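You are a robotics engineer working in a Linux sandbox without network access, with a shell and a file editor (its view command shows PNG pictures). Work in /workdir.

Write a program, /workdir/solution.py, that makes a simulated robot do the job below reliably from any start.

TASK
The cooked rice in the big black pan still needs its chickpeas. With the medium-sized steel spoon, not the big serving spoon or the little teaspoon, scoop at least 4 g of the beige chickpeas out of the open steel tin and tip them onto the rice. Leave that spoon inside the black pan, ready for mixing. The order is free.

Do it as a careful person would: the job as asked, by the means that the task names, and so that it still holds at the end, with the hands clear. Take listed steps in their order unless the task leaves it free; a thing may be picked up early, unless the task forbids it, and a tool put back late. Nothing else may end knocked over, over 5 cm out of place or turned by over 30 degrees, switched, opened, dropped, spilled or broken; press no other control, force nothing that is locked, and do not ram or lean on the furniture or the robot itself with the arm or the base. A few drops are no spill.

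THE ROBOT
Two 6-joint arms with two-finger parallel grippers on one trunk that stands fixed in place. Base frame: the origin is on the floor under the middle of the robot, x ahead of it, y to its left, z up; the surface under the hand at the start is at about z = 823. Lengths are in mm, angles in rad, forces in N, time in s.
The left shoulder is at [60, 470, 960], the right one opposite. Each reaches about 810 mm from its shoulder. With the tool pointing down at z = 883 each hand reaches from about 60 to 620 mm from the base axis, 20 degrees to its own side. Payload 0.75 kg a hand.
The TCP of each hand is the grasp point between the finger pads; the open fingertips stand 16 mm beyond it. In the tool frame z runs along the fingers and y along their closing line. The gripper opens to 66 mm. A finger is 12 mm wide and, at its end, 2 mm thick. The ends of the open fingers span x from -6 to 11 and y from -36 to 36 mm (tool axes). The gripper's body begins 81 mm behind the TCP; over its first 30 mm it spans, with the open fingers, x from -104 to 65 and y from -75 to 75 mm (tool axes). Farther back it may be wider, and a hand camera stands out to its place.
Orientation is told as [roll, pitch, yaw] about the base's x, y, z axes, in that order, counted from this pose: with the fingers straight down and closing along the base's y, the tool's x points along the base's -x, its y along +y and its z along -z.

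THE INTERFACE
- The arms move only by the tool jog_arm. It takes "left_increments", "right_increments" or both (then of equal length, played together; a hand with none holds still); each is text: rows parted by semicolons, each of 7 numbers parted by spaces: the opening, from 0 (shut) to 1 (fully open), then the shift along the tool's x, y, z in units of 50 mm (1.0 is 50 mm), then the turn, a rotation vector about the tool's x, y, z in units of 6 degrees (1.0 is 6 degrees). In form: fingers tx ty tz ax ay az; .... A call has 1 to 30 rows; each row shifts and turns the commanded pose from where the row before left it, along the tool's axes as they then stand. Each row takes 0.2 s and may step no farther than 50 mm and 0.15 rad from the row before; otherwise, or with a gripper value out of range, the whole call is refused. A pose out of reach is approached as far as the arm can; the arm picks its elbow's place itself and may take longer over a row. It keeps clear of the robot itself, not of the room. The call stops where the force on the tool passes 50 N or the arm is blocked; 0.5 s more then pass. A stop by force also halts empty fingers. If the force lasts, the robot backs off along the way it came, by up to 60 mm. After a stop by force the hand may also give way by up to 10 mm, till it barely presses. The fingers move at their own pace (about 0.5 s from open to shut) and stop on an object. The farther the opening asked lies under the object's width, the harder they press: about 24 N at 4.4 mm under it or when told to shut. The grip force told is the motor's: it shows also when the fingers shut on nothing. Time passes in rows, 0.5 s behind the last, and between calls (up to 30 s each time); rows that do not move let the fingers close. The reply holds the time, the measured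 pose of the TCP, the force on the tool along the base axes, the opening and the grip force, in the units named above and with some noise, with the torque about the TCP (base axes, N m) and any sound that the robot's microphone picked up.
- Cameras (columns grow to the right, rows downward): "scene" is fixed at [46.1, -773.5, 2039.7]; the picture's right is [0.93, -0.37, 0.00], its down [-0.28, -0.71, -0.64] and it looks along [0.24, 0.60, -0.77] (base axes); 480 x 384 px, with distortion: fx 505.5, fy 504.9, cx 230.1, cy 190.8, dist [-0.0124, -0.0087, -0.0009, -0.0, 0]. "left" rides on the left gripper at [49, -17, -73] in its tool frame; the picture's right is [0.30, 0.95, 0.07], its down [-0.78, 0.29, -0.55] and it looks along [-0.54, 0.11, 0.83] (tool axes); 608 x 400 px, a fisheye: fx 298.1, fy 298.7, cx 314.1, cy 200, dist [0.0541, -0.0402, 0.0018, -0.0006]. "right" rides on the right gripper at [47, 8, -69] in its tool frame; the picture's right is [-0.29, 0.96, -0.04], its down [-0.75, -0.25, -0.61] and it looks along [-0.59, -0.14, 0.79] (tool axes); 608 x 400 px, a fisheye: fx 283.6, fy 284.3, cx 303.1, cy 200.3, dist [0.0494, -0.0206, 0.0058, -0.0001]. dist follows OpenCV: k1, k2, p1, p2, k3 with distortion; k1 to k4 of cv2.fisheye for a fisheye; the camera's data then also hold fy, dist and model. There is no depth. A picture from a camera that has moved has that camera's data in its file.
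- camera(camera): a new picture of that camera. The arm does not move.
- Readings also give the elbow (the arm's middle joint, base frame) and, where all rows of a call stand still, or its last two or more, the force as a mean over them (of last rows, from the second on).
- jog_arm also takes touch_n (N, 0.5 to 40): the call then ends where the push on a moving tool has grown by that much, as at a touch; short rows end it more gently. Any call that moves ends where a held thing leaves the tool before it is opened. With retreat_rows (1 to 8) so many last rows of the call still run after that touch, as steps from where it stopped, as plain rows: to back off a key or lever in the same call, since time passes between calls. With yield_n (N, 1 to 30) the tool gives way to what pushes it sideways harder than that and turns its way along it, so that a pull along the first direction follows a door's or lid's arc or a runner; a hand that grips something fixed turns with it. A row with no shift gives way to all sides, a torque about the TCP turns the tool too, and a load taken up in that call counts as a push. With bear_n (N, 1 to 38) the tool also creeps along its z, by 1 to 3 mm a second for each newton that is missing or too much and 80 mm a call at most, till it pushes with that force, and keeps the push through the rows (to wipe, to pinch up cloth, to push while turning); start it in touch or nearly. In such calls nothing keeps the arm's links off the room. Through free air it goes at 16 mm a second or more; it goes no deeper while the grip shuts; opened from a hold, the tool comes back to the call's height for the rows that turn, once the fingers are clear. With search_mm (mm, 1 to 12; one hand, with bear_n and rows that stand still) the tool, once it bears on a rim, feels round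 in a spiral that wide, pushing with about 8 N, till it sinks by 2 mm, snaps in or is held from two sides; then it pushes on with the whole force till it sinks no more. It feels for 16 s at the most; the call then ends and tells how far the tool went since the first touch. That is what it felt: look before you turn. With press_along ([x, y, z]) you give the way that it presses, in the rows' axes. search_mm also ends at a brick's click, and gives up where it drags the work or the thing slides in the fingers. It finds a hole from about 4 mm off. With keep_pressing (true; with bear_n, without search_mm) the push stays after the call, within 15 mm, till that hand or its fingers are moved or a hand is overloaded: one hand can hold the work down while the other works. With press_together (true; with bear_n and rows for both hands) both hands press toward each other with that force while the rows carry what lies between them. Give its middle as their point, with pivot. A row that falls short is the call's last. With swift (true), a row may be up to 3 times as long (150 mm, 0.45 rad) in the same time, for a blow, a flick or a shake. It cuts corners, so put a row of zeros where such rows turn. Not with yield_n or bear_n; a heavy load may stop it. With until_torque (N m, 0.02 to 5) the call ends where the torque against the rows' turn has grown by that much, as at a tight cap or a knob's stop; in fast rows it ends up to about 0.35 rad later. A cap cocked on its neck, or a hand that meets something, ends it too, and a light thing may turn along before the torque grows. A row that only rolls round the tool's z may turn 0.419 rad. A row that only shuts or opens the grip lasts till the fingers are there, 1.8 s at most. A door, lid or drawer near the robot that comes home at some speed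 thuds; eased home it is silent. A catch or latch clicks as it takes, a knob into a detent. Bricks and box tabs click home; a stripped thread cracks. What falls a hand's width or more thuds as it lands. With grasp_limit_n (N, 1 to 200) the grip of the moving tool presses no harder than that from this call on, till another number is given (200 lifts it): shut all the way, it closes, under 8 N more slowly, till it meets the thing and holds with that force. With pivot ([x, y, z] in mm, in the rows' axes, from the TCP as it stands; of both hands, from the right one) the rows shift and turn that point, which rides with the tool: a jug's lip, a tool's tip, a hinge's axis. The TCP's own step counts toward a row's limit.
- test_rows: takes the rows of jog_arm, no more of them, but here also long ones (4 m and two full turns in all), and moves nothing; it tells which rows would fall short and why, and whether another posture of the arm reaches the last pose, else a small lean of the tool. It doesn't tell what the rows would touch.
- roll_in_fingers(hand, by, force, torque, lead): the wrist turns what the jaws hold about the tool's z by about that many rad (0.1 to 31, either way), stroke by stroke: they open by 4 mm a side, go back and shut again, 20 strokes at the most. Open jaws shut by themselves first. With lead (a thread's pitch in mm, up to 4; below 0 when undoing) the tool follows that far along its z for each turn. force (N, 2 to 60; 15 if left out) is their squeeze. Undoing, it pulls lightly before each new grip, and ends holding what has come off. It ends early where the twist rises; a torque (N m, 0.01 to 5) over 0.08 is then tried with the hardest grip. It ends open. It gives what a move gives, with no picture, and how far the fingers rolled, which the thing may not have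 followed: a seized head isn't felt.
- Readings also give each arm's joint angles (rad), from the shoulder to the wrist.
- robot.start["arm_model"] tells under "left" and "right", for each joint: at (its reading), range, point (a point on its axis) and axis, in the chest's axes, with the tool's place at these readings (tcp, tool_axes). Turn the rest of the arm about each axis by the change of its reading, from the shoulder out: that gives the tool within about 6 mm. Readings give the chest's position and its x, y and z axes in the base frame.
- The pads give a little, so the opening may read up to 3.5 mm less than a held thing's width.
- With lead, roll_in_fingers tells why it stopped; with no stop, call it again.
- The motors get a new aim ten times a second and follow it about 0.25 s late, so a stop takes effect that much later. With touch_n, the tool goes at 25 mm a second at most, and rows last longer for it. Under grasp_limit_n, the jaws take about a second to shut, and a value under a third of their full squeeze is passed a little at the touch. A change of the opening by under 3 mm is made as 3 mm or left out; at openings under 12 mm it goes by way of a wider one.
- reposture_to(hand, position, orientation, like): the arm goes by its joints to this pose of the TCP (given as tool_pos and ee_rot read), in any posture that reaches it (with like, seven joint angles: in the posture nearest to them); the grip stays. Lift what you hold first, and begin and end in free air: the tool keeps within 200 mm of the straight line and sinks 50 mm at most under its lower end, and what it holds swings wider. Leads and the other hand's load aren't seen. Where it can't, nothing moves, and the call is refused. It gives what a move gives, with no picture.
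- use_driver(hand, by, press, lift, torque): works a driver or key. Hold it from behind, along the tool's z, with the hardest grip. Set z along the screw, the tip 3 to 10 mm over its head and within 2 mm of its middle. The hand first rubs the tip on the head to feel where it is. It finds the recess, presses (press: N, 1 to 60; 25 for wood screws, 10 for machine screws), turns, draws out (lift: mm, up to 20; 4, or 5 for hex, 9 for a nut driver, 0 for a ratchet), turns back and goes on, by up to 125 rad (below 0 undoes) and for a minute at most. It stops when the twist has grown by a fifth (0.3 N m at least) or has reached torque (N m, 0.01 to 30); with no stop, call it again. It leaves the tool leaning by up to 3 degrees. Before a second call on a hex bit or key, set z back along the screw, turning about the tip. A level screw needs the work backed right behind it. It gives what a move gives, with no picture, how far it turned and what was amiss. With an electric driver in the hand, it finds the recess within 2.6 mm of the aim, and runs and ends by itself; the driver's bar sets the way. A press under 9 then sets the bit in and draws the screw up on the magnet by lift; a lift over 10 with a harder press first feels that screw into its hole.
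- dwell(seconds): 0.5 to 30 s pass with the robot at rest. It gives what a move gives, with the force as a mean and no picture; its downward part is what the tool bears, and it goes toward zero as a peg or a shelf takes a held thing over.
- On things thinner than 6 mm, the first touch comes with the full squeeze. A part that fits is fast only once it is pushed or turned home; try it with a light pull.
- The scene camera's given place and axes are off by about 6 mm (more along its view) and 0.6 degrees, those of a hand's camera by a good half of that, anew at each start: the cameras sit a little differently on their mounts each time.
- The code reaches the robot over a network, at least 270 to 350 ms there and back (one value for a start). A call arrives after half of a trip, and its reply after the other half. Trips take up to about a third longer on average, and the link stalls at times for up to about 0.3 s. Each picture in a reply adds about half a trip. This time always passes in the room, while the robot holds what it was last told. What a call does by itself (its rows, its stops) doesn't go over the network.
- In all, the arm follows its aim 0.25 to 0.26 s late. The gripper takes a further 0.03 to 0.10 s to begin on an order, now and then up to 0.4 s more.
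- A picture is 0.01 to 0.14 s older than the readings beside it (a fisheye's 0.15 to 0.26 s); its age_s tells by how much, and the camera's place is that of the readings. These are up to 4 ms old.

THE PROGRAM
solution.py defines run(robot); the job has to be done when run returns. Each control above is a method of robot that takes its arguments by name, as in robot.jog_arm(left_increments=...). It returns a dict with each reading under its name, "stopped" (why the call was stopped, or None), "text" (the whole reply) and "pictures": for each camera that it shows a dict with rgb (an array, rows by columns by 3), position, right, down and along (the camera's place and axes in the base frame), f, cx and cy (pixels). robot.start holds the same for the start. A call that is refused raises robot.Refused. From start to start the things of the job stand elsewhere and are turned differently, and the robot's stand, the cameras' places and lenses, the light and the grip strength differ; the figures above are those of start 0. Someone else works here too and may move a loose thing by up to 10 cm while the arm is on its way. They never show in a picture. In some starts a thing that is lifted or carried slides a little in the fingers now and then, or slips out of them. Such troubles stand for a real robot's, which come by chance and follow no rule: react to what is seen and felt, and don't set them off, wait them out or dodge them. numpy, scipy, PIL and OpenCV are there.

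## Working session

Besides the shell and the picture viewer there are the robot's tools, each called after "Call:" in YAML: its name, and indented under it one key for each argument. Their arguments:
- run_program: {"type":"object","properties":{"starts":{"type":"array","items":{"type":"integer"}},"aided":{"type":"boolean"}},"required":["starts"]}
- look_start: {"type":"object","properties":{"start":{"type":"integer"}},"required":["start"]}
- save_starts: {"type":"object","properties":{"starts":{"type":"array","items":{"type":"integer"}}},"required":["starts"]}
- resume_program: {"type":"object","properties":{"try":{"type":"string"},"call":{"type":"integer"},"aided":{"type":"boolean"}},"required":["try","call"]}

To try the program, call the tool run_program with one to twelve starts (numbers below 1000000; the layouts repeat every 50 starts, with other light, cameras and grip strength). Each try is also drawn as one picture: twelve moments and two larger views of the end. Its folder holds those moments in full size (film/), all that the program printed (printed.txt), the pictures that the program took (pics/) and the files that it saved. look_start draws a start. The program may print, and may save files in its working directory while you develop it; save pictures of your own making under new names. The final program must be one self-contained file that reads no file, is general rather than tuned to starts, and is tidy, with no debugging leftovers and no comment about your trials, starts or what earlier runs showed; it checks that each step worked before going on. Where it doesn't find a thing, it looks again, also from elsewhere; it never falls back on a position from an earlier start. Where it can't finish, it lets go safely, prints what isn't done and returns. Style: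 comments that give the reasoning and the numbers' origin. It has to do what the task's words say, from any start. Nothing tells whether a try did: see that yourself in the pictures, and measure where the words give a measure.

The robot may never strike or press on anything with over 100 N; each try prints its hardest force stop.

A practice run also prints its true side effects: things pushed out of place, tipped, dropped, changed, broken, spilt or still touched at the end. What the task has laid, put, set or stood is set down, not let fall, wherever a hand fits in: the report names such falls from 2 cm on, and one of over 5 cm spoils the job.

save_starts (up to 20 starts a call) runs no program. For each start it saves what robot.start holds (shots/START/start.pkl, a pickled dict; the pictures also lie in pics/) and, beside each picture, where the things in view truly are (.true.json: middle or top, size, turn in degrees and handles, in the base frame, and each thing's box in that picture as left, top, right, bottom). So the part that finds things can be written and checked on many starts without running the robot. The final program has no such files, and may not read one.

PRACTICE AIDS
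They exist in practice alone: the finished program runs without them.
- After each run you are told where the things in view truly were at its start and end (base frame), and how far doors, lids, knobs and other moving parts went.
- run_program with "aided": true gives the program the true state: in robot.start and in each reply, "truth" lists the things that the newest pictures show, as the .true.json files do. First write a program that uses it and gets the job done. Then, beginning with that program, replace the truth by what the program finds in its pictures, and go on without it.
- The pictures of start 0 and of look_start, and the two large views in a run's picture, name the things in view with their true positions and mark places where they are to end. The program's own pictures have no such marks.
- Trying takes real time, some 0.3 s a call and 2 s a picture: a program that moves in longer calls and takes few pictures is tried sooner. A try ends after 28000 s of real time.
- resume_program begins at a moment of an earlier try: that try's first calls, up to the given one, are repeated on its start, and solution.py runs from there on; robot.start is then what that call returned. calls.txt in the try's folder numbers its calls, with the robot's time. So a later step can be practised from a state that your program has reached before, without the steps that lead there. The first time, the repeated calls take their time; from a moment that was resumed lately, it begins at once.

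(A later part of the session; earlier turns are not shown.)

Call:
run_program:
  starts: [603,604,605,606,607,608,609,610,611,613]
  aided: true

```text
start 603: the program ran to its end; ended at 926 s after 391 calls; force stops 0; side effects: none; picture: runs/054_start603/film.png
truly, at the start (base frame, mm): spoon middle [361.0, -390.0, 836.0], turned 9.0 degrees; chickpea tin middle [452.0, -187.0, 877.0], turned 98.0 degrees; black cooking pan middle [460.0, 44.0, 883.0], turned -165.0 degrees; steel tumbler middle [540.0, -276.0, 873.0], turned -42.0 degrees; steel tumbler middle [571.0, -182.0, 873.0], turned -123.0 degrees
truly, at the end (base frame, mm): spoon middle [419.0, 48.0, 876.0], turned -129.0 degrees; chickpea tin middle [459.0, -185.0, 877.0], turned 99.0 degrees; black cooking pan middle [460.0, 44.0, 883.0], turned -165.0 degrees; steel rice spoon middle [532.0, -543.0, 838.0], turned -92.0 degrees
truly, parts that move: rice cooker heat dial turns from 210 (shut) to 0 (open) degrees: 210 at the start, 210 to 210 on the way, 210 at the end; top left drawer unit drawer slides from 0 (shut) to 475 (open) mm: 0 at the start, 0 to 0 on the way, 0 at the end; large burner knob turns from 0 (shut) to 180 (open) degrees: 0 at the start, 0 to 0 on the way, 0 at the end; left pot cupboard door turns from 0 (shut) to 108 (open) degrees: 0 at the start, 0 to 0 on the way, 0 at the end; second left drawer unit drawer slides from 0 (shut) to 475 (open) mm: 0 at the start, 0 to 0 on the way, 0 at the end; blender speed dial turns from 0 (shut) to 120 (open) degrees: 0 at the start, 0 to 0 on the way, 0 at the end
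Trouble: injected drop at carry.
About 1.8 g of chickpeas show on the rice.
Trouble: the spoon is no longer where it was.
About 1.8 g of chickpeas show on the rice.
Trouble: the left fingers have missed their place on the spoon: they shut to 0.0 mm.
About 1.8 g of chickpeas show on the rice.
Trouble: the left fingers have missed their place on the spoon: they shut to 0.0 mm.
About 1.8 g of chickpeas show on the rice.
Trouble: the left fingers have missed their place on the spoon: they shut to 0.0 mm.
About 1.8 g of chickpeas show on the rice.
Trouble: the left fingers have missed their place on the spoon: they shut to 0.0 mm.
About 1.8 g of chickpeas show on the rice.
Trouble: the left fingers have missed their place on the spoon: they shut to 0.0 mm.
About 1.8 g of chickpeas show on the rice.
Trouble: the left fingers have missed their place on the spoon: they shut to 0.0 mm.
Not done: 4 g of chickpeas have not been seen on the rice.
Not done: the spoon has not been seen lying in the pan.

start 604: the program ran to its end; ended at 526 s after 205 calls; force stops 0; side effects: none; picture: runs/054_start604/film.png
truly, at the start (base frame, mm): spoon middle [328.0, -164.0, 821.0], turned 165.0 degrees; chickpea tin middle [348.0, 62.0, 862.0], turned 93.0 degrees; black cooking pan middle [421.0, 354.0, 869.0], turned -1.0 degrees; tea pan middle [333.0, -653.0, 862.0], turned -93.0 degrees; steel rice spoon middle [491.0, -369.0, 824.0], turned -80.0 degrees; large burner knob middle [616.0, -494.0, 858.0], turned to 0.0 degrees (shut 0.0, open 180.0); steel tumbler middle [576.0, 33.0, 858.0], turned -145.0 degrees
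truly, at the end (base frame, mm): spoon middle [422.0, 356.0, 861.0], turned 36.0 degrees; chickpea tin middle [348.0, 62.0, 862.0], turned 93.0 degrees; black cooking pan middle [421.0, 354.0, 869.0], turned -1.0 degrees; tea pan middle [333.0, -653.0, 862.0], turned -93.0 degrees; steel rice spoon middle [491.0, -369.0, 824.0], turned -80.0 degrees
truly, parts that move: large burner knob turns from 0 (shut) to 180 (open) degrees: 0 at the start, 0 to 0 on the way, 0 at the end; left pot cupboard door turns from 0 (shut) to 108 (open) degrees: 0 at the start, 0 to 0 on the way, 0 at the end; top left drawer unit drawer slides from 0 (shut) to 475 (open) mm: 0 at the start, 0 to 0 on the way, 0 at the end; rice cooker heat dial turns from 210 (shut) to 0 (open) degrees: 210 at the start, 210 to 210 on the way, 210 at the end; second left drawer unit drawer slides from 0 (shut) to 475 (open) mm: 0 at the start, 0 to 0 on the way, 0 at the end
Trouble: the spoon is no longer where it was.
Trouble: injected drop at tip.
About 5.0 g of chickpeas show on the rice.
About 18.7 g of chickpeas show on the rice.
The spoon lies in the pan.

start 605: the program ran to its end; ended at 561 s after 222 calls; force stops 0; side effects: none; picture: runs/054_start605/film.png
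truly, at the start (base frame, mm): spoon middle [515.0, -178.0, 819.0], turned -148.0 degrees; chickpea tin middle [506.0, -10.0, 861.0], turned 44.0 degrees; black cooking pan middle [585.0, 238.0, 867.0], turned -169.0 degrees
truly, at the end (base frame, mm): spoon middle [565.0, 250.0, 860.0], turned 63.0 degrees; chickpea tin middle [518.0, -4.0, 861.0], turned 42.0 degrees; black cooking pan middle [585.0, 238.0, 867.0], turned -169.0 degrees; tea pan middle [492.0, -713.0, 860.0], turned -93.0 degrees; steel tumbler middle [686.0, -55.0, 857.0], turned -98.0 degrees; top left drawer unit drawer middle [681.0, 354.0, 682.0], slid to 0.0 (shut 0.0, open 475.0)
truly, parts that move: large burner knob turns from 0 (shut) to 180 (open) degrees: 0 at the start, 0 to 0 on the way, 0 at the end; left pot cupboard door turns from 0 (shut) to 108 (open) degrees: 0 at the start, 0 to 0 on the way, 0 at the end; top left drawer unit drawer slides from 0 (shut) to 475 (open) mm: 0 at the start, 0 to 0 on the way, 0 at the end; rice cooker heat dial turns from 210 (shut) to 0 (open) degrees: 210 at the start, 210 to 210 on the way, 210 at the end; second left drawer unit drawer slides from 0 (shut) to 475 (open) mm: 0 at the start, 0 to 0 on the way, 0 at the end
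Trouble: injected drop at roll.
About 2.6 g of chickpeas show on the rice.
Trouble: the spoon is no longer where it was.
About 2.7 g of chickpeas show on the rice.
About 22.8 g of chickpeas show on the rice.
The spoon lies in the pan.

start 606: the program ran to its end; ended at 472 s after 193 calls; force stops 0; side effects: none; picture: runs/054_start606/film.png
truly, at the start (base frame, mm): spoon middle [398.0, -222.0, 833.0], turned 117.0 degrees; chickpea tin middle [290.0, -129.0, 874.0], turned 63.0 degrees; black cooking pan middle [448.0, 252.0, 881.0], turned -178.0 degrees; steel tumbler middle [514.0, -203.0, 870.0], turned -135.0 degrees; steel tumbler middle [556.0, -65.0, 870.0], turned -143.0 degrees
truly, at the end (base frame, mm): spoon middle [445.0, 253.0, 875.0], turned 53.0 degrees; chickpea tin middle [291.0, -129.0, 874.0], turned 63.0 degrees; black cooking pan middle [448.0, 252.0, 881.0], turned -178.0 degrees; tea pan middle [307.0, -742.0, 874.0], turned -87.0 degrees; steel rice spoon middle [483.0, -483.0, 836.0], turned -100.0 degrees; chickpea tin lid middle [505.0, 535.0, 832.0], turned -138.0 degrees
truly, parts that move: rice cooker heat dial turns from 210 (shut) to 0 (open) degrees: 210 at the start, 210 to 210 on the way, 210 at the end; blender speed dial turns from 0 (shut) to 120 (open) degrees: 0 at the start, 0 to 0 on the way, 0 at the end; large burner knob turns from 0 (shut) to 180 (open) degrees: 0 at the start, 0 to 0 on the way, 0 at the end; second left drawer unit drawer slides from 0 (shut) to 475 (open) mm: 0 at the start, 0 to 0 on the way, 0 at the end
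Trouble: the spoon has rolled in the right fingers.
Trouble: injected drop at back.
About 14.5 g of chickpeas show on the rice.
The spoon lies in the pan.

start 607: the program ran to its end; ended at 331 s after 130 calls; force stops 0; side effects: none; picture: runs/054_start607/film.png
truly, at the start (base frame, mm): spoon middle [287.0, -262.0, 827.0], turned -74.0 degrees; chickpea tin middle [365.0, -106.0, 869.0], turned 11.0 degrees; black cooking pan middle [442.0, 190.0, 875.0], turned -78.0 degrees; steel tumbler middle [467.0, -134.0, 865.0], turned -98.0 degrees; steel tumbler middle [600.0, -220.0, 865.0], turned -47.0 degrees
truly, at the end (base frame, mm): spoon middle [421.0, 236.0, 860.0], turned 49.0 degrees; chickpea tin middle [366.0, -105.0, 869.0], turned 11.0 degrees; black cooking pan middle [442.0, 190.0, 875.0], turned -78.0 degrees; tea pan middle [331.0, -795.0, 868.0], turned -90.0 degrees; steel rice spoon middle [511.0, -509.0, 830.0], turned -78.0 degrees; chickpea tin lid middle [564.0, 447.0, 826.0], turned -41.0 degrees; teaspoon middle [562.0, -391.0, 823.0], turned -97.0 degrees
truly, parts that move: rice cooker heat dial turns from 210 (shut) to 0 (open) degrees: 210 at the start, 210 to 210 on the way, 210 at the end; top left drawer unit drawer slides from 0 (shut) to 475 (open) mm: 0 at the start, 0 to 0 on the way, 0 at the end; blender speed dial turns from 0 (shut) to 120 (open) degrees: 0 at the start, 0 to 0 on the way, 0 at the end; large burner knob turns from 0 (shut) to 180 (open) degrees: 0 at the start, 0 to 0 on the way, 0 at the end
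About 11.6 g of chickpeas show on the rice.
Trouble: injected drop at meet.
About 11.6 g of chickpeas show on the rice.
The spoon lies in the pan.

start 608: the program ran to its end; ended at 875 s after 360 calls; force stops 0; side effects: dessert spoon on the floor; spilled 4 ml or g; dessert spoon was dropped, not set down; something was spilt; picture: runs/054_start608/film.png
truly, at the start (base frame, mm): spoon middle [323.0, -325.0, 831.0], turned 113.0 degrees; chickpea tin middle [321.0, -157.0, 872.0], turned 132.0 degrees; black cooking pan middle [443.0, 102.0, 878.0], turned 180.0 degrees; steel tumbler middle [472.0, -212.0, 868.0], turned -146.0 degrees; steel tumbler middle [542.0, -286.0, 868.0], turned -137.0 degrees
truly, at the end (base frame, mm): spoon middle [79.0, 265.0, 11.0], turned 1.0 degrees; chickpea tin middle [328.0, -154.0, 872.0], turned 133.0 degrees; black cooking pan middle [440.0, 100.0, 878.0], turned -179.0 degrees; sponge middle [371.0, 577.0, 838.0]; steel rice spoon middle [460.0, -519.0, 834.0], turned -79.0 degrees; dish brush middle [374.0, 772.0, 842.0], turned -90.0 degrees; steel tumbler middle [472.0, -212.0, 868.0], turned -146.0 degrees; teaspoon middle [553.0, -450.0, 827.0], turned -94.0 degrees; steel tumbler middle [542.0, -286.0, 868.0], turned -137.0 degrees
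truly, parts that move: rice cooker heat dial turns from 210 (shut) to 0 (open) degrees: 210 at the start, 210 to 210 on the way, 210 at the end; top left drawer unit drawer slides from 0 (shut) to 475 (open) mm: 0 at the start, 0 to 0 on the way, 0 at the end; left pot cupboard door turns from 0 (shut) to 108 (open) degrees: 0 at the start, 0 to 0 on the way, 0 at the end; blender speed dial turns from 0 (shut) to 120 (open) degrees: 0 at the start, 0 to 0 on the way, 0 at the end; second left drawer unit drawer slides from 0 (shut) to 475 (open) mm: 0 at the start, 0 to 0 on the way, 0 at the end
Trouble: injected drop at carry.
Trouble: the spoon is not in view.
About 2.2 g of chickpeas show on the rice.
Trouble: the spoon is no longer where it was.
About 2.2 g of chickpeas show on the rice.
Trouble: the left fingers have missed their place on the spoon: they shut to 0.0 mm.
Trouble: the spoon is not in view.
About 2.6 g of chickpeas show on the rice.
Trouble: the left fingers have missed their place on the spoon: they shut to 0.0 mm.
About 2.6 g of chickpeas show on the rice.
Trouble: the left fingers have missed their place on the spoon: they shut to 0.0 mm.
About 2.6 g of chickpeas show on the rice.
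Trouble: the left fingers have missed their place on the spoon: they shut to 0.0 mm.
Not done: 4 g of chickpeas have not been seen on the rice.
Not done: the spoon has not been seen lying in the pan.

start 609: the program ran to its end; ended at 455 s after 180 calls; force stops 0; side effects: spilled 5 ml or g; something was spilt; picture: runs/054_start609/film.png
truly, at the start (base frame, mm): spoon middle [383.0, -312.0, 823.0], turned -141.0 degrees; chickpea tin middle [414.0, -167.0, 864.0], turned -5.0 degrees; black cooking pan middle [489.0, 148.0, 871.0], turned 96.0 degrees; steel tumbler middle [561.0, -273.0, 860.0], turned -58.0 degrees
truly, at the end (base frame, mm): spoon middle [485.0, 151.0, 867.0], turned 60.0 degrees; chickpea tin middle [422.0, -165.0, 864.0], turned -4.0 degrees; black cooking pan middle [489.0, 148.0, 871.0], turned 96.0 degrees; top left drawer unit drawer middle [517.0, 213.0, 685.0], slid to 0.0 (shut 0.0, open 475.0)
truly, parts that move: rice cooker heat dial turns from 210 (shut) to 0 (open) degrees: 210 at the start, 210 to 210 on the way, 210 at the end; top left drawer unit drawer slides from 0 (shut) to 475 (open) mm: 0 at the start, 0 to 0 on the way, 0 at the end; large burner knob turns from 0 (shut) to 180 (open) degrees: 0 at the start, 0 to 0 on the way, 0 at the end; left pot cupboard door turns from 0 (shut) to 108 (open) degrees: 0 at the start, 0 to 0 on the way, 0 at the end; blender speed dial turns from 0 (shut) to 120 (open) degrees: 0 at the start, 0 to 0 on the way, 0 at the end; second left drawer unit drawer slides from 0 (shut) to 475 (open) mm: 0 at the start, 0 to 0 on the way, 0 at the end
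Trouble: injected drop at tip.
About 1.4 g of chickpeas show on the rice.
About 13.3 g of chickpeas show on the rice.
The spoon lies in the pan.

start 610: the program ran to its end; ended at 362 s after 153 calls; force stops 0; side effects: none; picture: runs/054_start610/film.png
truly, at the start (base frame, mm): spoon middle [331.0, -268.0, 823.0], turned 17.0 degrees; chickpea tin middle [460.0, -95.0, 864.0], turned -39.0 degrees; black cooking pan middle [421.0, 196.0, 870.0], turned -94.0 degrees; steel tumbler middle [564.0, -176.0, 860.0], turned -70.0 degrees; steel tumbler middle [572.0, -72.0, 860.0], turned -94.0 degrees
truly, at the end (base frame, mm): spoon middle [418.0, 198.0, 864.0], turned 64.0 degrees; chickpea tin middle [460.0, -95.0, 864.0], turned -39.0 degrees; black cooking pan middle [421.0, 196.0, 870.0], turned -94.0 degrees; steel rice spoon middle [486.0, -458.0, 826.0], turned -115.0 degrees; tea pan middle [353.0, -783.0, 863.0], turned -91.0 degrees; top left drawer unit drawer middle [513.0, 288.0, 685.0], slid to 0.0 (shut 0.0, open 475.0)
truly, parts that move: rice cooker heat dial turns from 210 (shut) to 0 (open) degrees: 210 at the start, 210 to 210 on the way, 210 at the end; top left drawer unit drawer slides from 0 (shut) to 475 (open) mm: 0 at the start, 0 to 0 on the way, 0 at the end; left pot cupboard door turns from 0 (shut) to 108 (open) degrees: 0 at the start, 0 to 0 on the way, 0 at the end; second left drawer unit drawer slides from 0 (shut) to 475 (open) mm: 0 at the start, 0 to 0 on the way, 0 at the end; blender speed dial turns from 0 (shut) to 120 (open) degrees: 0 at the start, 0 to 0 on the way, 0 at the end
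Trouble: injected drop at roll.
About 6.8 g of chickpeas show on the rice.
The spoon lies in the pan.

start 611: the program ran to its end; ended at 376 s after 150 calls; force stops 0; side effects: none; picture: runs/054_start611/film.png
truly, at the start (base frame, mm): spoon middle [431.0, -249.0, 821.0], turned -31.0 degrees; chickpea tin middle [505.0, -128.0, 863.0], turned -96.0 degrees; black cooking pan middle [423.0, 134.0, 869.0], turned 111.0 degrees; steel tumbler middle [624.0, -88.0, 859.0], turned -136.0 degrees; steel tumbler middle [673.0, -238.0, 859.0], turned -71.0 degrees
truly, at the end (base frame, mm): spoon middle [425.0, 133.0, 862.0], turned 8.0 degrees; chickpea tin middle [505.0, -127.0, 863.0], turned -97.0 degrees; black cooking pan middle [423.0, 134.0, 869.0], turned 111.0 degrees; top left drawer unit drawer middle [527.0, 247.0, 684.0], slid to 0.0 (shut 0.0, open 475.0); chickpea tin lid middle [577.0, 434.0, 820.0], turned -123.0 degrees
truly, parts that move: rice cooker heat dial turns from 210 (shut) to 0 (open) degrees: 210 at the start, 210 to 210 on the way, 210 at the end; top left drawer unit drawer slides from 0 (shut) to 475 (open) mm: 0 at the start, 0 to 0 on the way, 0 at the end; large burner knob turns from 0 (shut) to 180 (open) degrees: 0 at the start, 0 to 0 on the way, 0 at the end; left pot cupboard door turns from 0 (shut) to 108 (open) degrees: 0 at the start, 0 to 0 on the way, 0 at the end; second left drawer unit drawer slides from 0 (shut) to 475 (open) mm: 0 at the start, 0 to 0 on the way, 0 at the end
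Trouble: injected drop at back.
About 9.9 g of chickpeas show on the rice.
The spoon lies in the pan.

start 613: the program ran to its end; ended at 378 s after 154 calls; force stops 0; side effects: none; picture: runs/054_start613/film.png
truly, at the start (base frame, mm): spoon middle [389.0, -185.0, 823.0], turned -90.0 degrees; chickpea tin middle [262.0, -85.0, 864.0], turned -140.0 degrees; black cooking pan middle [471.0, 210.0, 871.0], turned -22.0 degrees; steel tumbler middle [478.0, -141.0, 860.0], turned -71.0 degrees; steel tumbler middle [586.0, -188.0, 860.0], turned -135.0 degrees
truly, at the end (base frame, mm): spoon middle [471.0, 214.0, 857.0], turned 28.0 degrees; chickpea tin middle [264.0, -84.0, 864.0], turned -140.0 degrees; black cooking pan middle [471.0, 210.0, 871.0], turned -22.0 degrees; tea pan middle [363.0, -754.0, 863.0], turned -94.0 degrees; steel rice spoon middle [505.0, -457.0, 826.0], turned -91.0 degrees; chickpea tin lid middle [558.0, 521.0, 822.0], turned -102.0 degrees; steel tumbler middle [478.0, -141.0, 860.0], turned -71.0 degrees
truly, parts that move: rice cooker heat dial turns from 210 (shut) to 0 (open) degrees: 210 at the start, 210 to 210 on the way, 210 at the end; large burner knob turns from 0 (shut) to 180 (open) degrees: 0 at the start, 0 to 0 on the way, 0 at the end; blender speed dial turns from 0 (shut) to 120 (open) degrees: 0 at the start, 0 to 0 on the way, 0 at the end
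Trouble: injected drop at back.
About 9.0 g of chickpeas show on the rice.
The spoon lies in the pan.
```

```bash
cd /workdir && ls && ls runs | tail -15 && cat dev/final.sh dev/t.sh dev/mk.sh && wc -l src/*.py
```

```text
dev
old
pics
runs
shots
solution.py
src
start0
tab.py
053_start510
053_start511
053_start512
053_start513
053_start514
054_start603
054_start604
054_start605
054_start606
054_start607
054_start608
054_start609
054_start610
054_start611
054_start613
#!/bin/bash
# final.sh : builds the tidy solution.py
cd /workdir; cat src/*.py | grep -v '^ *note(' | grep -v '# dev$' > solution.py
python - <<'P'
import ast,re,collections
s=open('/workdir/solution.py').read(); t=ast.parse(s)
for i,l in enumerate(s.split('\n'),1):
    if len(l)>120: print('long',i,len(l),l.strip()[:50])
w=collections.Counter(re.findall(r'\w+',s))
for n in ast.walk(t):
    names=[n.name] if isinstance(n,(ast.FunctionDef,ast.ClassDef)) else [n.id] if isinstance(n,ast.Name) else [n.attr] if isinstance(n,ast.Attribute) and isinstance(n.ctx,ast.Store) else []
    for k in names:
        if w[k]==1 and k not in dir(__builtins__): print('once',k)
    if isinstance(n,ast.FunctionDef):
        st={m.id for m in ast.walk(n) if isinstance(m,ast.Name) and isinstance(m.ctx,ast.Store)}|{a.arg for a in n.args.args}; ld={m.id for m in ast.walk(n) if isinstance(m,ast.Name) and isinstance(m.ctx,ast.Load)}
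        if st-ld-{'_','self'}: print('unused',n.name,st-ld-{'_','self'})
print(len(s.split('\n')),'lines')
P
#!/bin/bash
# t.sh run [from [to]] : the trace after the survey, shortened
grep -v "look_round/" /workdir/runs/$1/trace.txt | awk -v a=${2:-0} -v b=${3:-9999} '/^  #/{n=substr($1,2)+0} n>=a&&n<=b' | grep -v "^  File\|^    \|Traceback" | sed 's/attempt\///; s/  */ /g; s/\[ /[/g; s/ \]/]/g; s/; the commanded pose.*//' | cut -c1-230
#!/bin/bash
# mk.sh files... : builds solution.py from src, the given files and the logging wrapper
cd /workdir; cat src/*.py "$@" dev/wrap.py > solution.py; python -c "import ast;ast.parse(open('solution.py').read())"
   85 src/a_head.py
  266 src/b_arm.py
   66 src/c_picture.py
   70 src/d_calib.py
  262 src/e_find.py
  457 src/f_job.py
 1206 total
```

```bash
cd /workdir && cat src/f_job.py
```

```text
# ------------------------------------------------------------------ the job

def attitude(azimuth, pitch=0, roll=0):
    """Axes from angles in degrees; with a positive pitch, x points downward."""
    return Pose(axes=Rotation.from_euler("ZYX", [azimuth, pitch, roll], degrees=True).as_matrix())


def hold_at(x, hand, depth):
    """The tool's pose in the spoon's frame, with the fingertips depth mm past the spoon's point x."""
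    return shift(on_spoon(x)) @ hand @ shift(depth * Z - FINGERTIP)


def backed(pose, distance):
    return pose @ shift(-distance * Z)


def raised(pose, height):
    return shift(height * Z) @ pose


def swung(hold, angle):
    """The pose of a spoon, in its former frame, that has swung between the flat of the fingertips."""
    return shift(hold @ FINGERTIP) @ turn(angle * Z) @ shift(-(hold @ FINGERTIP))


def level_like(spoon, place):
    """The pose of a spoon that lies level at the place and points the same way as this one."""
    return shift(place) @ turn(azimuth_of(spoon.x) * Z)


# Grips on the spoon. Two that follow each other lie 30 mm or more apart, as a finger is 12 mm wide.
# It is picked up by its waist, which stands highest and out of which the squeeze cannot drive it.
WAIST = 22
WAIST_OPENING = (2.0, 7.4)  # it is 2 mm thick and 6 mm wide; 4 cm farther back the handle is 9 mm wide
HANDLE_OPENING = (0.6, 13.0)  # any grip on the handle, by its faces or by its edges
# The left hand takes it by its faces, where the handle rises by 10 degrees. That hand comes in 20
# degrees from below, to clear the right hand's rail, and its squeeze then rolls the spoon square.
SLANT_HOLD, FLAT_HOLD = (hold_at(-16, attitude(0, -10, roll) @ attitude(-10) @ pointing(-Y, Z), 7) for roll in (-20, 0))
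PEN_HOLD = hold_at(-46, attitude(0, -8.5) @ pointing(X, -Z), 0)  # 140 mm stick out, for a tin 100 mm deep
BACK_HOLD = hold_at(WAIST, attitude(180, -20) @ DOWN, 12)  # leaning away from the left hand's rail
EDGE_HOLD = hold_at(-16, attitude(180) @ DOWN, 9)  # from above, so that it can be laid down flat
OVER_BOWL = shift(70 * X)  # from there the camera, which looks backward, sees the spoon up to its tip
# Attitudes of the spoon that suit both wrists when it changes hands, the best first.
FLAT_MEETINGS = [(azimuth, 10, roll) for roll in (45, 25) for azimuth in (0, -15, 15)]
BACK_MEETINGS = [(azimuth, pitch, 25) for pitch in (0, -10) for azimuth in (0, -15, 15)]
EDGE_MEETINGS = [(azimuth, pitch) for pitch in (20, 35) for azimuth in (40, 55, 25, 70, 10)]

# Ways of the spoon's tip: mm ahead of and over a point, then its pitch and its roll in degrees.
# In the tin they count from the middle of its foot. The spoon goes in steeply, sweeps across the
# bottom to the far wall, and climbs that wall, so that the chickpeas cannot roll off, while it levels
# out as far as the near rim lets the handle. It leaves the wall under the rim: what falls, falls back.
HOVER = [(-8, 143, 55), (-8, 119, 65)]
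ENTER = [(-10, 108, 76), (-12, 42, 76)]
DIG = [(-10, 25, 74), (-2, 13, 70), (15, 11, 61), (30, 13, 54), (32, 24, 49), (34, 42, 40), (36, 66, 24),
       (36, 74, 18), (25, 79, 16), (23, 89, 10), (21, 114, 2)]
LEAVE = [(11, 154, -2), (0, 190, -2)]
CARRY = (0, 180, -2)  # over the rice; the hand hangs 105 mm lower than the tip and still clears the tin
# Ways to pour, for ever farther pans: mm short of the middle (the rice reaches 120 mm from it), the height
# at which the handle clears the pan's handles, and the pitch. The arm's reach allows no pitch that gets
# all chickpeas over the lip, so the spoon is then rolled on its side; the rest lands 30 mm behind the tip.
POURS = [(20, 30, 56), (45, 30, 56), (55, 30, 50), (55, 30, 42), (55, 30, 35), (55, 35, 28), (55, 42, 22), (80, 48, 22)]
ENOUGH = 5.5  # grams: the 4 g asked for, and a margin as they are only estimated
SCOOPS, ATTEMPTS = 4, 8  # at the most


class Job:
    def __init__(self, robot):
        self.rig = Rig(robot)
        self.arms = self.left, self.right = self.rig.left, self.rig.right
        self.counter = None  # its height
        self.tin = self.pan = self.rice = None  # the middles of their tops
        self.free_place = None  # the pose in which the spoon lay on the counter
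        self.last_found = None  # where it was found last
        self.grams, self.scoops = 0.0, 0

    # Looking

    def look_round(self, attempt):
        """Pictures from above, from a little elsewhere at each attempt; the first also calibrate."""
        aside = shift(10 * attempt * heading(2.4 * attempt))
        pictures = []
        for arm in self.arms:
            arm.other.park()
            arm.width = FULL_OPENING
            for view in SLANTED_VIEWS[arm.side] * (self.counter is None) + PLAN_VIEWS[arm.side]:
                if arm.solve(aside @ view_pose(*view)) is not None:
                    arm.swing(aside @ view_pose(*view))
                    pictures.append(arm.look())
        if self.counter is None and not calibrate(self.arms, pictures):
            raise Trouble("the pictures of the two hands do not fit together")
        return [picture for picture in pictures if picture.tool.z[2] < -0.8]

    def survey(self, pictures):
        """Find the counter, about 820 mm high, and on it the tin, the pan and the tumblers beside the tin."""
        self.counter = 820 + find_level(pictures, grid(120, 200, 2) + [460, -250, 820], range(-25, 26))
        level = self.counter * Z
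        self.rig.obstacles = {"counter": (level + 15 * Z, 0, 2000)}  # with the cutlery on it
        self.note_tin(find_tin(pictures, level + [430, -100, TIN_HEIGHT], (250, 330)))
        pan = find_pan(pictures, level + [470, 200, PAN_HEIGHT], (220, 300))
        self.note_pan(pan, find_level(pictures, grid(60, 60, 1.5) + pan, range(-70, -20)) * Z)
        for number, top in enumerate(find_tumblers(pictures, level + [490, -200, TUMBLER_HEIGHT], (230, 320))):
            if norm(top - self.tin) > 60:
                self.rig.obstacles[f"tumbler {number}"] = (top, 0, TUMBLER_RADIUS)
        note('counter', self.counter, 'tin', self.tin, 'rice', self.rice, self.rice[2] - self.counter, [v[0] for k, v in self.rig.obstacles.items() if 'tum' in k])

    def note_tin(self, top):
        self.tin = top
        self.rig.obstacles["tin"] = (top, 0, TIN_RADIUS)

    def note_pan(self, top, down_to_rice):
        """Its two handles stand 25 mm over and 35 mm outside the rim; they are taken to be all round."""
        self.pan, self.rice = top, top + down_to_rice
        self.rig.obstacles.update(rice=(self.rice, 0, PAN_RADIUS), wall=(top, PAN_RADIUS - 15, PAN_RADIUS),
                                  handles=(top + 25 * Z, PAN_RADIUS, PAN_RADIUS + 35))

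    def locate_spoon(self, pictures):
        """The spoon's pose on the counter or, if it has been carried there, in the pan; and which of them."""
        for arm, y in ((self.right, -260), (self.left, 200)):
            spoon = find_spoon_on_counter([p for p in pictures if p.arm is arm], [440, y, self.counter])
            if spoon and norm((spoon.at - self.pan)[:2]) > PAN_RADIUS:
                self.free_place = level_like(spoon, spoon.at)
                return spoon, ON_COUNTER
        spoon = self.free_place and self.spoon_in_pan()
        if not spoon:
            raise Trouble("the spoon is not in view")
        return spoon, ON_RICE

    def spoon_in_pan(self):
        """Its pose there, or None. Three views some 120 mm apart see past the fingers and tell its slope."""
        self.right.park()
        pictures = []
        for azimuth in (90, -30, -150):
            self.watch(self.rice + 70 * heading(azimuth * DEG), 300)
            pictures.append(self.left.look())
        return find_spoon_in_pan(pictures, self.pan, self.rice)

    def under_rim(self, spoon):
        return spoon is not None and (spoon @ OUTLINE)[:, 2].max() < self.pan[2]

    def weigh(self, spoon):
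        """What has been seen on the rice once stays there, even if the spoon hides it later."""
        self.grams = max(self.grams, weigh_chickpeas(self.left.look(), self.rice, spoon))
        print(f"About {self.grams:.1f} g of chickpeas show on the rice.")

    def watch(self, target, distance):
        """Have a point so far from the left camera, 22 degrees off the fingers' line, where they hide nothing."""
        eye = np.array([50, 0, -70]) + distance * (turn(-22 * DEG * Y) @ Z)
        self.left.width = FULL_OPENING
        for lean in range(10, 61, 5):
            pose = view_pose(*target, azimuth_of(target - self.left.shoulder) / DEG, lean) @ shift(-eye)
            if self.left.solve(pose) is not None:
                return self.left.swing(pose)
        raise Trouble("the left hand cannot look into the pan")

    def review_hold(self, arm):
        """See from the other hand how the spoon has slid and swung between the flat of the fingers."""
        picture, grip = arm.other.look(), arm.hold @ FINGERTIP
        fits = [fit_spoon([picture], IN_THE_AIR, arm.spoon @ swung(arm.hold, angle * DEG), (6, 4, 0, 0, 0, 6), grip)
                for angle in (0, -16, 16)]
        seen, fit, _ = max(fits, key=lambda fit: fit[1])
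        note('review', (arm.spoon.inverse @ seen).at, arm.spoon.turn_to(seen) / DEG, round(fit, 2))
        if fit > IN_THE_AIR.chance:
            arm.hold = seen.inverse @ arm.pose

    # Taking, passing on and laying down the spoon

    def choose_hold(self, spoon, arms):
        """One of the arms and its grip on the lying spoon, leaning no more than the things nearby call for."""
        options = []
        for arm, yaw, pitch, roll in itertools.product(arms, (180, 0), range(-40, 41, 10), range(-20, 21, 10)):
            hold = hold_at(WAIST, attitude(0, pitch, roll) @ attitude(yaw) @ DOWN, 12)
            way = [backed(spoon @ hold, distance) for distance in (130, 80, 40, 0)]
            if all(arm.solve(pose) is not None for pose in way):
                room = min(*(self.rig.clearance(pose @ PALM_POINTS) for pose in way),
                           *(self.rig.clearance(pose @ hold.inverse @ OUTLINE) + 8 for pose in way[:3]))
                # A roll twists the spoon in the grip. At yaw 0, the fingers hide the bowl from the camera.
                cost = abs(pitch) + 2 * abs(roll) + 12 * (yaw == 0) + 8 * max(0, 14 - room) - 25 * arm.at_ease(*way)
                options.append((cost + 0.1 * norm(spoon.at - arm.shoulder), arm, hold))
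        if not options:
            raise Trouble("the spoon lies out of reach")
        return min(options, key=lambda option: option[0])[1:]

    def look_from_both_sides(self, arm, hold, spoon):
        """The spoon may rest rolled by 15 degrees. Two views 90 mm to either side tell that; one from above can't."""
        level, pictures = level_like(spoon, spoon.at), []
        arm.width = 20
        for side in (-90, 90):
            pose = level @ shift(side * Y) @ backed(hold, 130) @ shift(20 * X)
            if arm.solve(pose) is not None and self.rig.clearance(pose @ HAND_POINTS) > 20:
                arm.swing(pose)
                pictures.append(arm.look())
        if not pictures:
            return spoon
        seen, fit, _ = fit_spoon(pictures, ON_COUNTER, level, (3, 2, 1.5, 12, 3, 1.5))
        note('sides', len(pictures), (level.inverse @ seen @ on_spoon(WAIST)) - on_spoon(WAIST), level.turn_to(seen) / DEG, round(fit, 2))
        if fit < ON_COUNTER.chance:
            raise Trouble("the spoon does not show from closer by")
        return raised(seen, (level @ on_spoon(WAIST) - seen @ on_spoon(WAIST))[2])  # the counter tells its height best

    def pick_up(self, spoon, backdrop):
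        """Go down to the spoon, look on the way and once more before the fingers shut, and lift it.

        Sideways the aim has to be fine: a finger that touches 3 mm before the other can flip the spoon.
        A spoon that shows faintly from close by has been moved, unless it was found there twice over.
        """
        stayed = self.last_found is not None and norm(spoon.at - self.last_found) < 12
        self.last_found = spoon.at
        arm, hold = self.choose_hold(spoon, self.arms if backdrop is ON_COUNTER else [self.left])
        if backdrop is ON_COUNTER:
            spoon = self.look_from_both_sides(arm, hold, spoon)
            arm, hold = self.choose_hold(spoon, [arm])
        note('hold', arm.side, Rotation.from_matrix((hold @ DOWN.inverse).axes).as_euler('YXZ', True))
        arm.swing(backed(spoon @ hold, 130))
        for height, arm.width in ((50, 40), (0, 28), (0, 28)):
            goal = backed(spoon @ hold, height)
            if norm((goal.inverse @ arm.pose.at) / [3, 1.3, 3]) > 1:
                arm.move(goal, within=1.6 + height / 10, speed=70 + height)
                seen, fit, _ = fit_spoon([arm.look()], backdrop, spoon, (3, 2, 0, 0, 0, 1.5))
                note('close', (spoon.inverse @ seen).at, spoon.turn_to(seen) / DEG, round(fit, 2))
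                if norm(seen.at - self.last_found) > 12 or (fit < backdrop.chance and not stayed):
                    raise Trouble("the spoon is no longer where it was")
                if fit > backdrop.chance:
                    spoon = seen
        self.shut_on_spoon(arm, hold, *(WAIST_OPENING if self.grams < ENOUGH else HANDLE_OPENING))
        arm.move(backed(goal, 130), speed=80)
        self.check_grip(arm)

    def check_grip(self, arm):
        """Held by its edges, the spoon can roll over onto its faces; the fingers then shut further."""
        if abs(arm.hold.y[1]) > 0.7 and arm.opening < WAIST_OPENING[0]:
            raise Trouble(f"the spoon has rolled in the {arm.side} fingers")

    def shut_on_spoon(self, arm, hold, least, most):
        if not least < arm.grip(0) < most:
            raise Trouble(f"the {arm.side} fingers have missed their place on the spoon: they shut to {arm.opening} mm")
        arm.hold = hold

    def let_go(self, arm, width):
        """Open the fingers and back out, by 80 mm if the arm's reach allows."""
        arm.hold = None
        arm.grip(width)
        for distance in (80, 55, 30):
            if arm.plan([backed(arm.pose, distance)], arm.joints) is not None:
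                return arm.move(backed(arm.pose, distance), speed=100)

    def offer(self, giver, place, attitudes, grips):
        """Hold the spoon near a place so that the arms can come and go for these further grips."""
        def fits(spoon):
            return all(arm.at_ease(pose) and self.rig.clearance(arm.body(arm.solve(pose), PALM_POINTS)) > 20
                       for arm, hold in [(giver, giver.hold), *grips]
                       for pose in (spoon @ hold, backed(spoon @ hold, 85)))

        def cost(spoon):
            """Nearer to the robot counts double, as a spoon that slips out there may miss the counter."""
            q, aside = giver.solve(spoon @ giver.hold), spoon.at - place
            return np.inf if q is None else norm(aside) + max(0, -aside[0]) + 50 * abs(q - giver.joints).max()

        for spoon in sorted((shift(place + aside) @ attitude(*angles) for aside in grid(210, 210, 30).reshape(-1, 3)
                             for angles in attitudes), key=cost):
            if self.rig.clearance(spoon @ OUTLINE) > 12 and fits(spoon):
                note('meeting', spoon.at - place, Rotation.from_matrix(spoon.axes).as_euler('ZYX', True), round(cost(spoon)))
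                return giver.swing(spoon @ giver.hold)
        raise Trouble("the hands cannot meet")

    def take_over(self, taker, hold, look_first=False):
        """Take the spoon from the other hand, which only lets go once this one has it."""
        giver = taker.other
        self.check_grip(giver)
        taker.width = 44
        if look_first:
            taker.swing(backed(giver.spoon @ OVER_BOWL @ hold, 80))
            self.review_hold(giver)
        else:
            taker.swing(backed(giver.spoon @ hold, 80))
        taker.move(backed(giver.spoon @ hold, 40), giver.spoon @ hold, within=1.8, speed=80)
        self.check_grip(giver)
        self.shut_on_spoon(taker, hold, *HANDLE_OPENING)
        self.let_go(giver, 44)

    def take_like_a_pen(self):
        left, right = self.arms
        if left.hold:
            self.offer(left, self.rice + 120 * Z, EDGE_MEETINGS, [(right, PEN_HOLD)])
            return self.take_over(right, PEN_HOLD)
        self.offer(right, [self.pan[0], -140, self.counter + 205], FLAT_MEETINGS,
                   [(left, SLANT_HOLD), (right, SLANT_HOLD @ FLAT_HOLD.inverse @ PEN_HOLD)])
        self.take_over(left, SLANT_HOLD)
        left.hold = FLAT_HOLD
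        self.review_hold(left)
        try:
            self.take_over(right, PEN_HOLD)
        except Trouble:
            if left.hold:  # held from the side, it cannot be laid down flat; so the right hand takes it back
                self.let_go(right, 44)
                right.park()
                self.offer(left, left.spoon.at, BACK_MEETINGS, [(right, BACK_HOLD)])
                self.take_over(right, BACK_HOLD)
            raise

    def pass_to_left(self):
        self.offer(self.right, self.rice + 120 * Z, EDGE_MEETINGS,
                   [(self.left, EDGE_HOLD), (self.left, OVER_BOWL @ EDGE_HOLD)])
        self.take_over(self.left, EDGE_HOLD, look_first=True)

    def set_down(self, arm, place):
        """Lay the spoon at about that pose, as level as the grip allows, and only then let go."""
        toward = heading(azimuth_of(arm.shoulder - place.at))
        tilts = [(0, 0), (20, 0), (35, 0), (45, 0), (0, 55), (0, 65)]  # pitch and roll
        options = []
        for tilt, yaw, nearer in itertools.product(tilts, range(0, 360, 30), (0, 20, 40)):
            spoon = shift(nearer * toward) @ place @ attitude(yaw, *tilt)
            spoon = raised(spoon, place.at[2] - (spoon @ OUTLINE)[:, 2].min())
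            rest = spoon @ arm.hold
            path = arm.plan([backed(rest, 90), raised(rest, -3)])
            room = self.rig.clearance(np.vstack([rest @ PALM_POINTS, raised(spoon, 25) @ OUTLINE]))
            if path is not None and room > 3:
                # Crosswise it may land on other cutlery, and a wide turn of a joint swings it about.
                cost = 3 * sum(tilt) + nearer + 60 * abs(np.sin(yaw * DEG)) + 30 * abs(path[0] - arm.joints).max()
                rest.dev = (tilt, yaw, nearer)  # dev
                options.append((cost, rest))
        if not options:
            raise Trouble("there is no way to lay the spoon down")
        rest = min(options, key=lambda option: option[0])[1]
        note('rest', *rest.dev)
        arm.swing(backed(rest, 70))
        arm.move(backed(rest, 12), speed=80)
        arm.move(raised(rest, -1), speed=25)
        self.let_go(arm, 28)

    # Scooping and pouring

    def spoon_way(self, frame, stations):
        """Poses of the right hand that put the spoon's tip at the stations, counted from the frame."""
        return [frame @ shift([ahead, 0, height]) @ attitude(0, *tilt) @ shift(-TIP) @ self.right.hold
                for ahead, height, *tilt in stations]

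    def choose_frame(self, foot, stations):
        """A frame at the foot, turned so that the wrist stays bent and the hand clear; or None."""
        for offset in (-25, -15, -35, 20, 30, -45, -20, -12, -8, -4, 0):
            frame = shift(foot) @ turn((azimuth_of(foot - self.right.shoulder) + offset * DEG) * Z)
            way = self.spoon_way(frame, stations)
            path = self.right.plan(way)
            room = min(self.rig.clearance(pose @ HAND_POINTS) for pose in way)
            if path is not None and path[:, 4].min() > 0.3 and room > 5:
                note('way', foot, offset, stations[3])
                return frame

    def hover_over_tin(self):
        """Hold the spoon over the tin, which may have been moved, and give the frame to scoop in."""
        right = self.right
        for looks in range(5):
            frame = self.choose_frame(self.tin - TIN_HEIGHT * Z, HOVER + ENTER + DIG + LEAVE)
            if not frame:
                raise Trouble("the tin is out of reach")
            above, hover = self.spoon_way(frame, HOVER)
            if looks and norm(hover.at - right.pose.at) < 12:
                return frame
            right.swing(above)
            right.move(hover)
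            picture, expected = right.look(), self.tin
            self.note_tin(find_tin([picture], expected, (120, 120)))
            note('tin seen', self.tin - expected)
            if norm(self.tin - expected) < 15:  # held by its faces, the spoon can swing round the grip
                angle = bowl_aside(picture, self.tin, right.spoon) / norm(BOWL - right.hold @ FINGERTIP)
                right.hold = swung(right.hold, angle).inverse @ right.hold
        raise Trouble("the tin does not stay under the spoon")

    def scoop(self):
        frame = self.hover_over_tin()
        self.pouring_way()  # a spoonful that could not be poured is better not taken
        self.right.move(*self.spoon_way(frame, ENTER), speed=60)
        self.right.move(*self.spoon_way(frame, DIG), speed=28, spin=0.2)
        self.right.move(*self.spoon_way(frame, LEAVE), speed=50, spin=0.2)
        self.scoops += 1

    def pouring_way(self):
        """The steepest way within reach: come down tipping the spoon, roll it on its side, and draw back."""
        toward = heading(azimuth_of(self.rice - self.right.shoulder))
        for short, height, pitch in POURS:
            stations = [CARRY, (0, 120, 12), (0, height + 20, min(pitch, 30)), (0, height, pitch),
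                        (0, height + 5, pitch, 80), (0, height + 20, min(pitch, 38)), (-50, 110, min(pitch, 35))]
            frame = self.choose_frame(self.rice - short * toward, stations)
            if frame:
                return self.spoon_way(frame, stations)
        raise Trouble("the pan is out of reach")

    def pour(self):
        """Carry the spoonful over the pan, tip it out close over the rice, and draw the spoon back."""
        right = self.right
        over = self.pouring_way()[0]
        right.move(raised(right.pose, over.at[2] - right.pose.at[2]), over, speed=80, spin=0.3)
        pan = find_pan([self.left.look()], self.pan, (120, 120))
        note('pan seen', pan - self.pan)
        if norm(pan - self.pan) > 10:
            self.note_pan(pan, self.rice - self.pan)
        way = self.pouring_way()
        right.move(*way[:4], speed=60, spin=0.4)
        right.move(*way[4:], speed=120, spin=0.9)  # briskly, as a spoon on its side creeps round in the grip

    # The whole of it

    def attempt(self, number):
        """Do what is left of the job, beginning with empty hands."""
        pictures = self.look_round(number)
        self.survey(pictures)
        spoon, backdrop = self.locate_spoon(pictures)
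        if backdrop is ON_RICE:  # it may be where it is to end, and the chickpeas too
            self.watch(self.rice, 410)
            self.weigh(spoon)
            if self.grams >= ENOUGH and self.under_rim(spoon):
                return
        self.pick_up(spoon, backdrop)
        while self.right.hold or (self.grams < ENOUGH and self.scoops < SCOOPS):
            self.take_like_a_pen()
            self.watch(self.rice, 410)
            if self.grams < ENOUGH:
                self.scoop()
                self.pour()
                self.weigh(self.right.spoon)
            self.pass_to_left()
        self.right.park()
        self.set_down(self.left, level_like(self.left.spoon, self.rice))
        if not self.under_rim(self.spoon_in_pan()):
            raise Trouble("the spoon does not show in the pan")

    def free_hands(self):
        """After trouble: the empty hands back out, then the spoon is laid down, and both arms wait aside."""
        for arm in sorted(self.arms, key=lambda arm: arm.hold is not None):
            if arm.hold:
                clear = raised(arm.pose, max(0, self.counter + 290 - arm.pose.at[2]))  # the tip comes out of the tin
                if arm.plan([clear], arm.joints) is not None:
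                    arm.move(clear, speed=80)
                self.set_down(arm, self.free_place if arm is self.right else shift(self.rice))
            else:
                self.let_go(arm, max(arm.width, 28))
            arm.park()


def run(robot):
    """After any trouble, the hands are freed, and the job goes on from what a new look round shows."""
    job = Job(robot)
    laid = False
    for number in range(ATTEMPTS + 1):
        try:
            if number:
                job.free_hands()
            if number < ATTEMPTS:
                job.attempt(number)
                laid = True
                break
        except (Trouble, robot.Refused) as trouble:
            print(f"Trouble: {trouble}.")
    if job.grams < 4:
        print("Not done: 4 g of chickpeas have not been seen on the rice.")
    print("The spoon lies in the pan." if laid else "Not done: the spoon has not been seen lying in the pan.")
```

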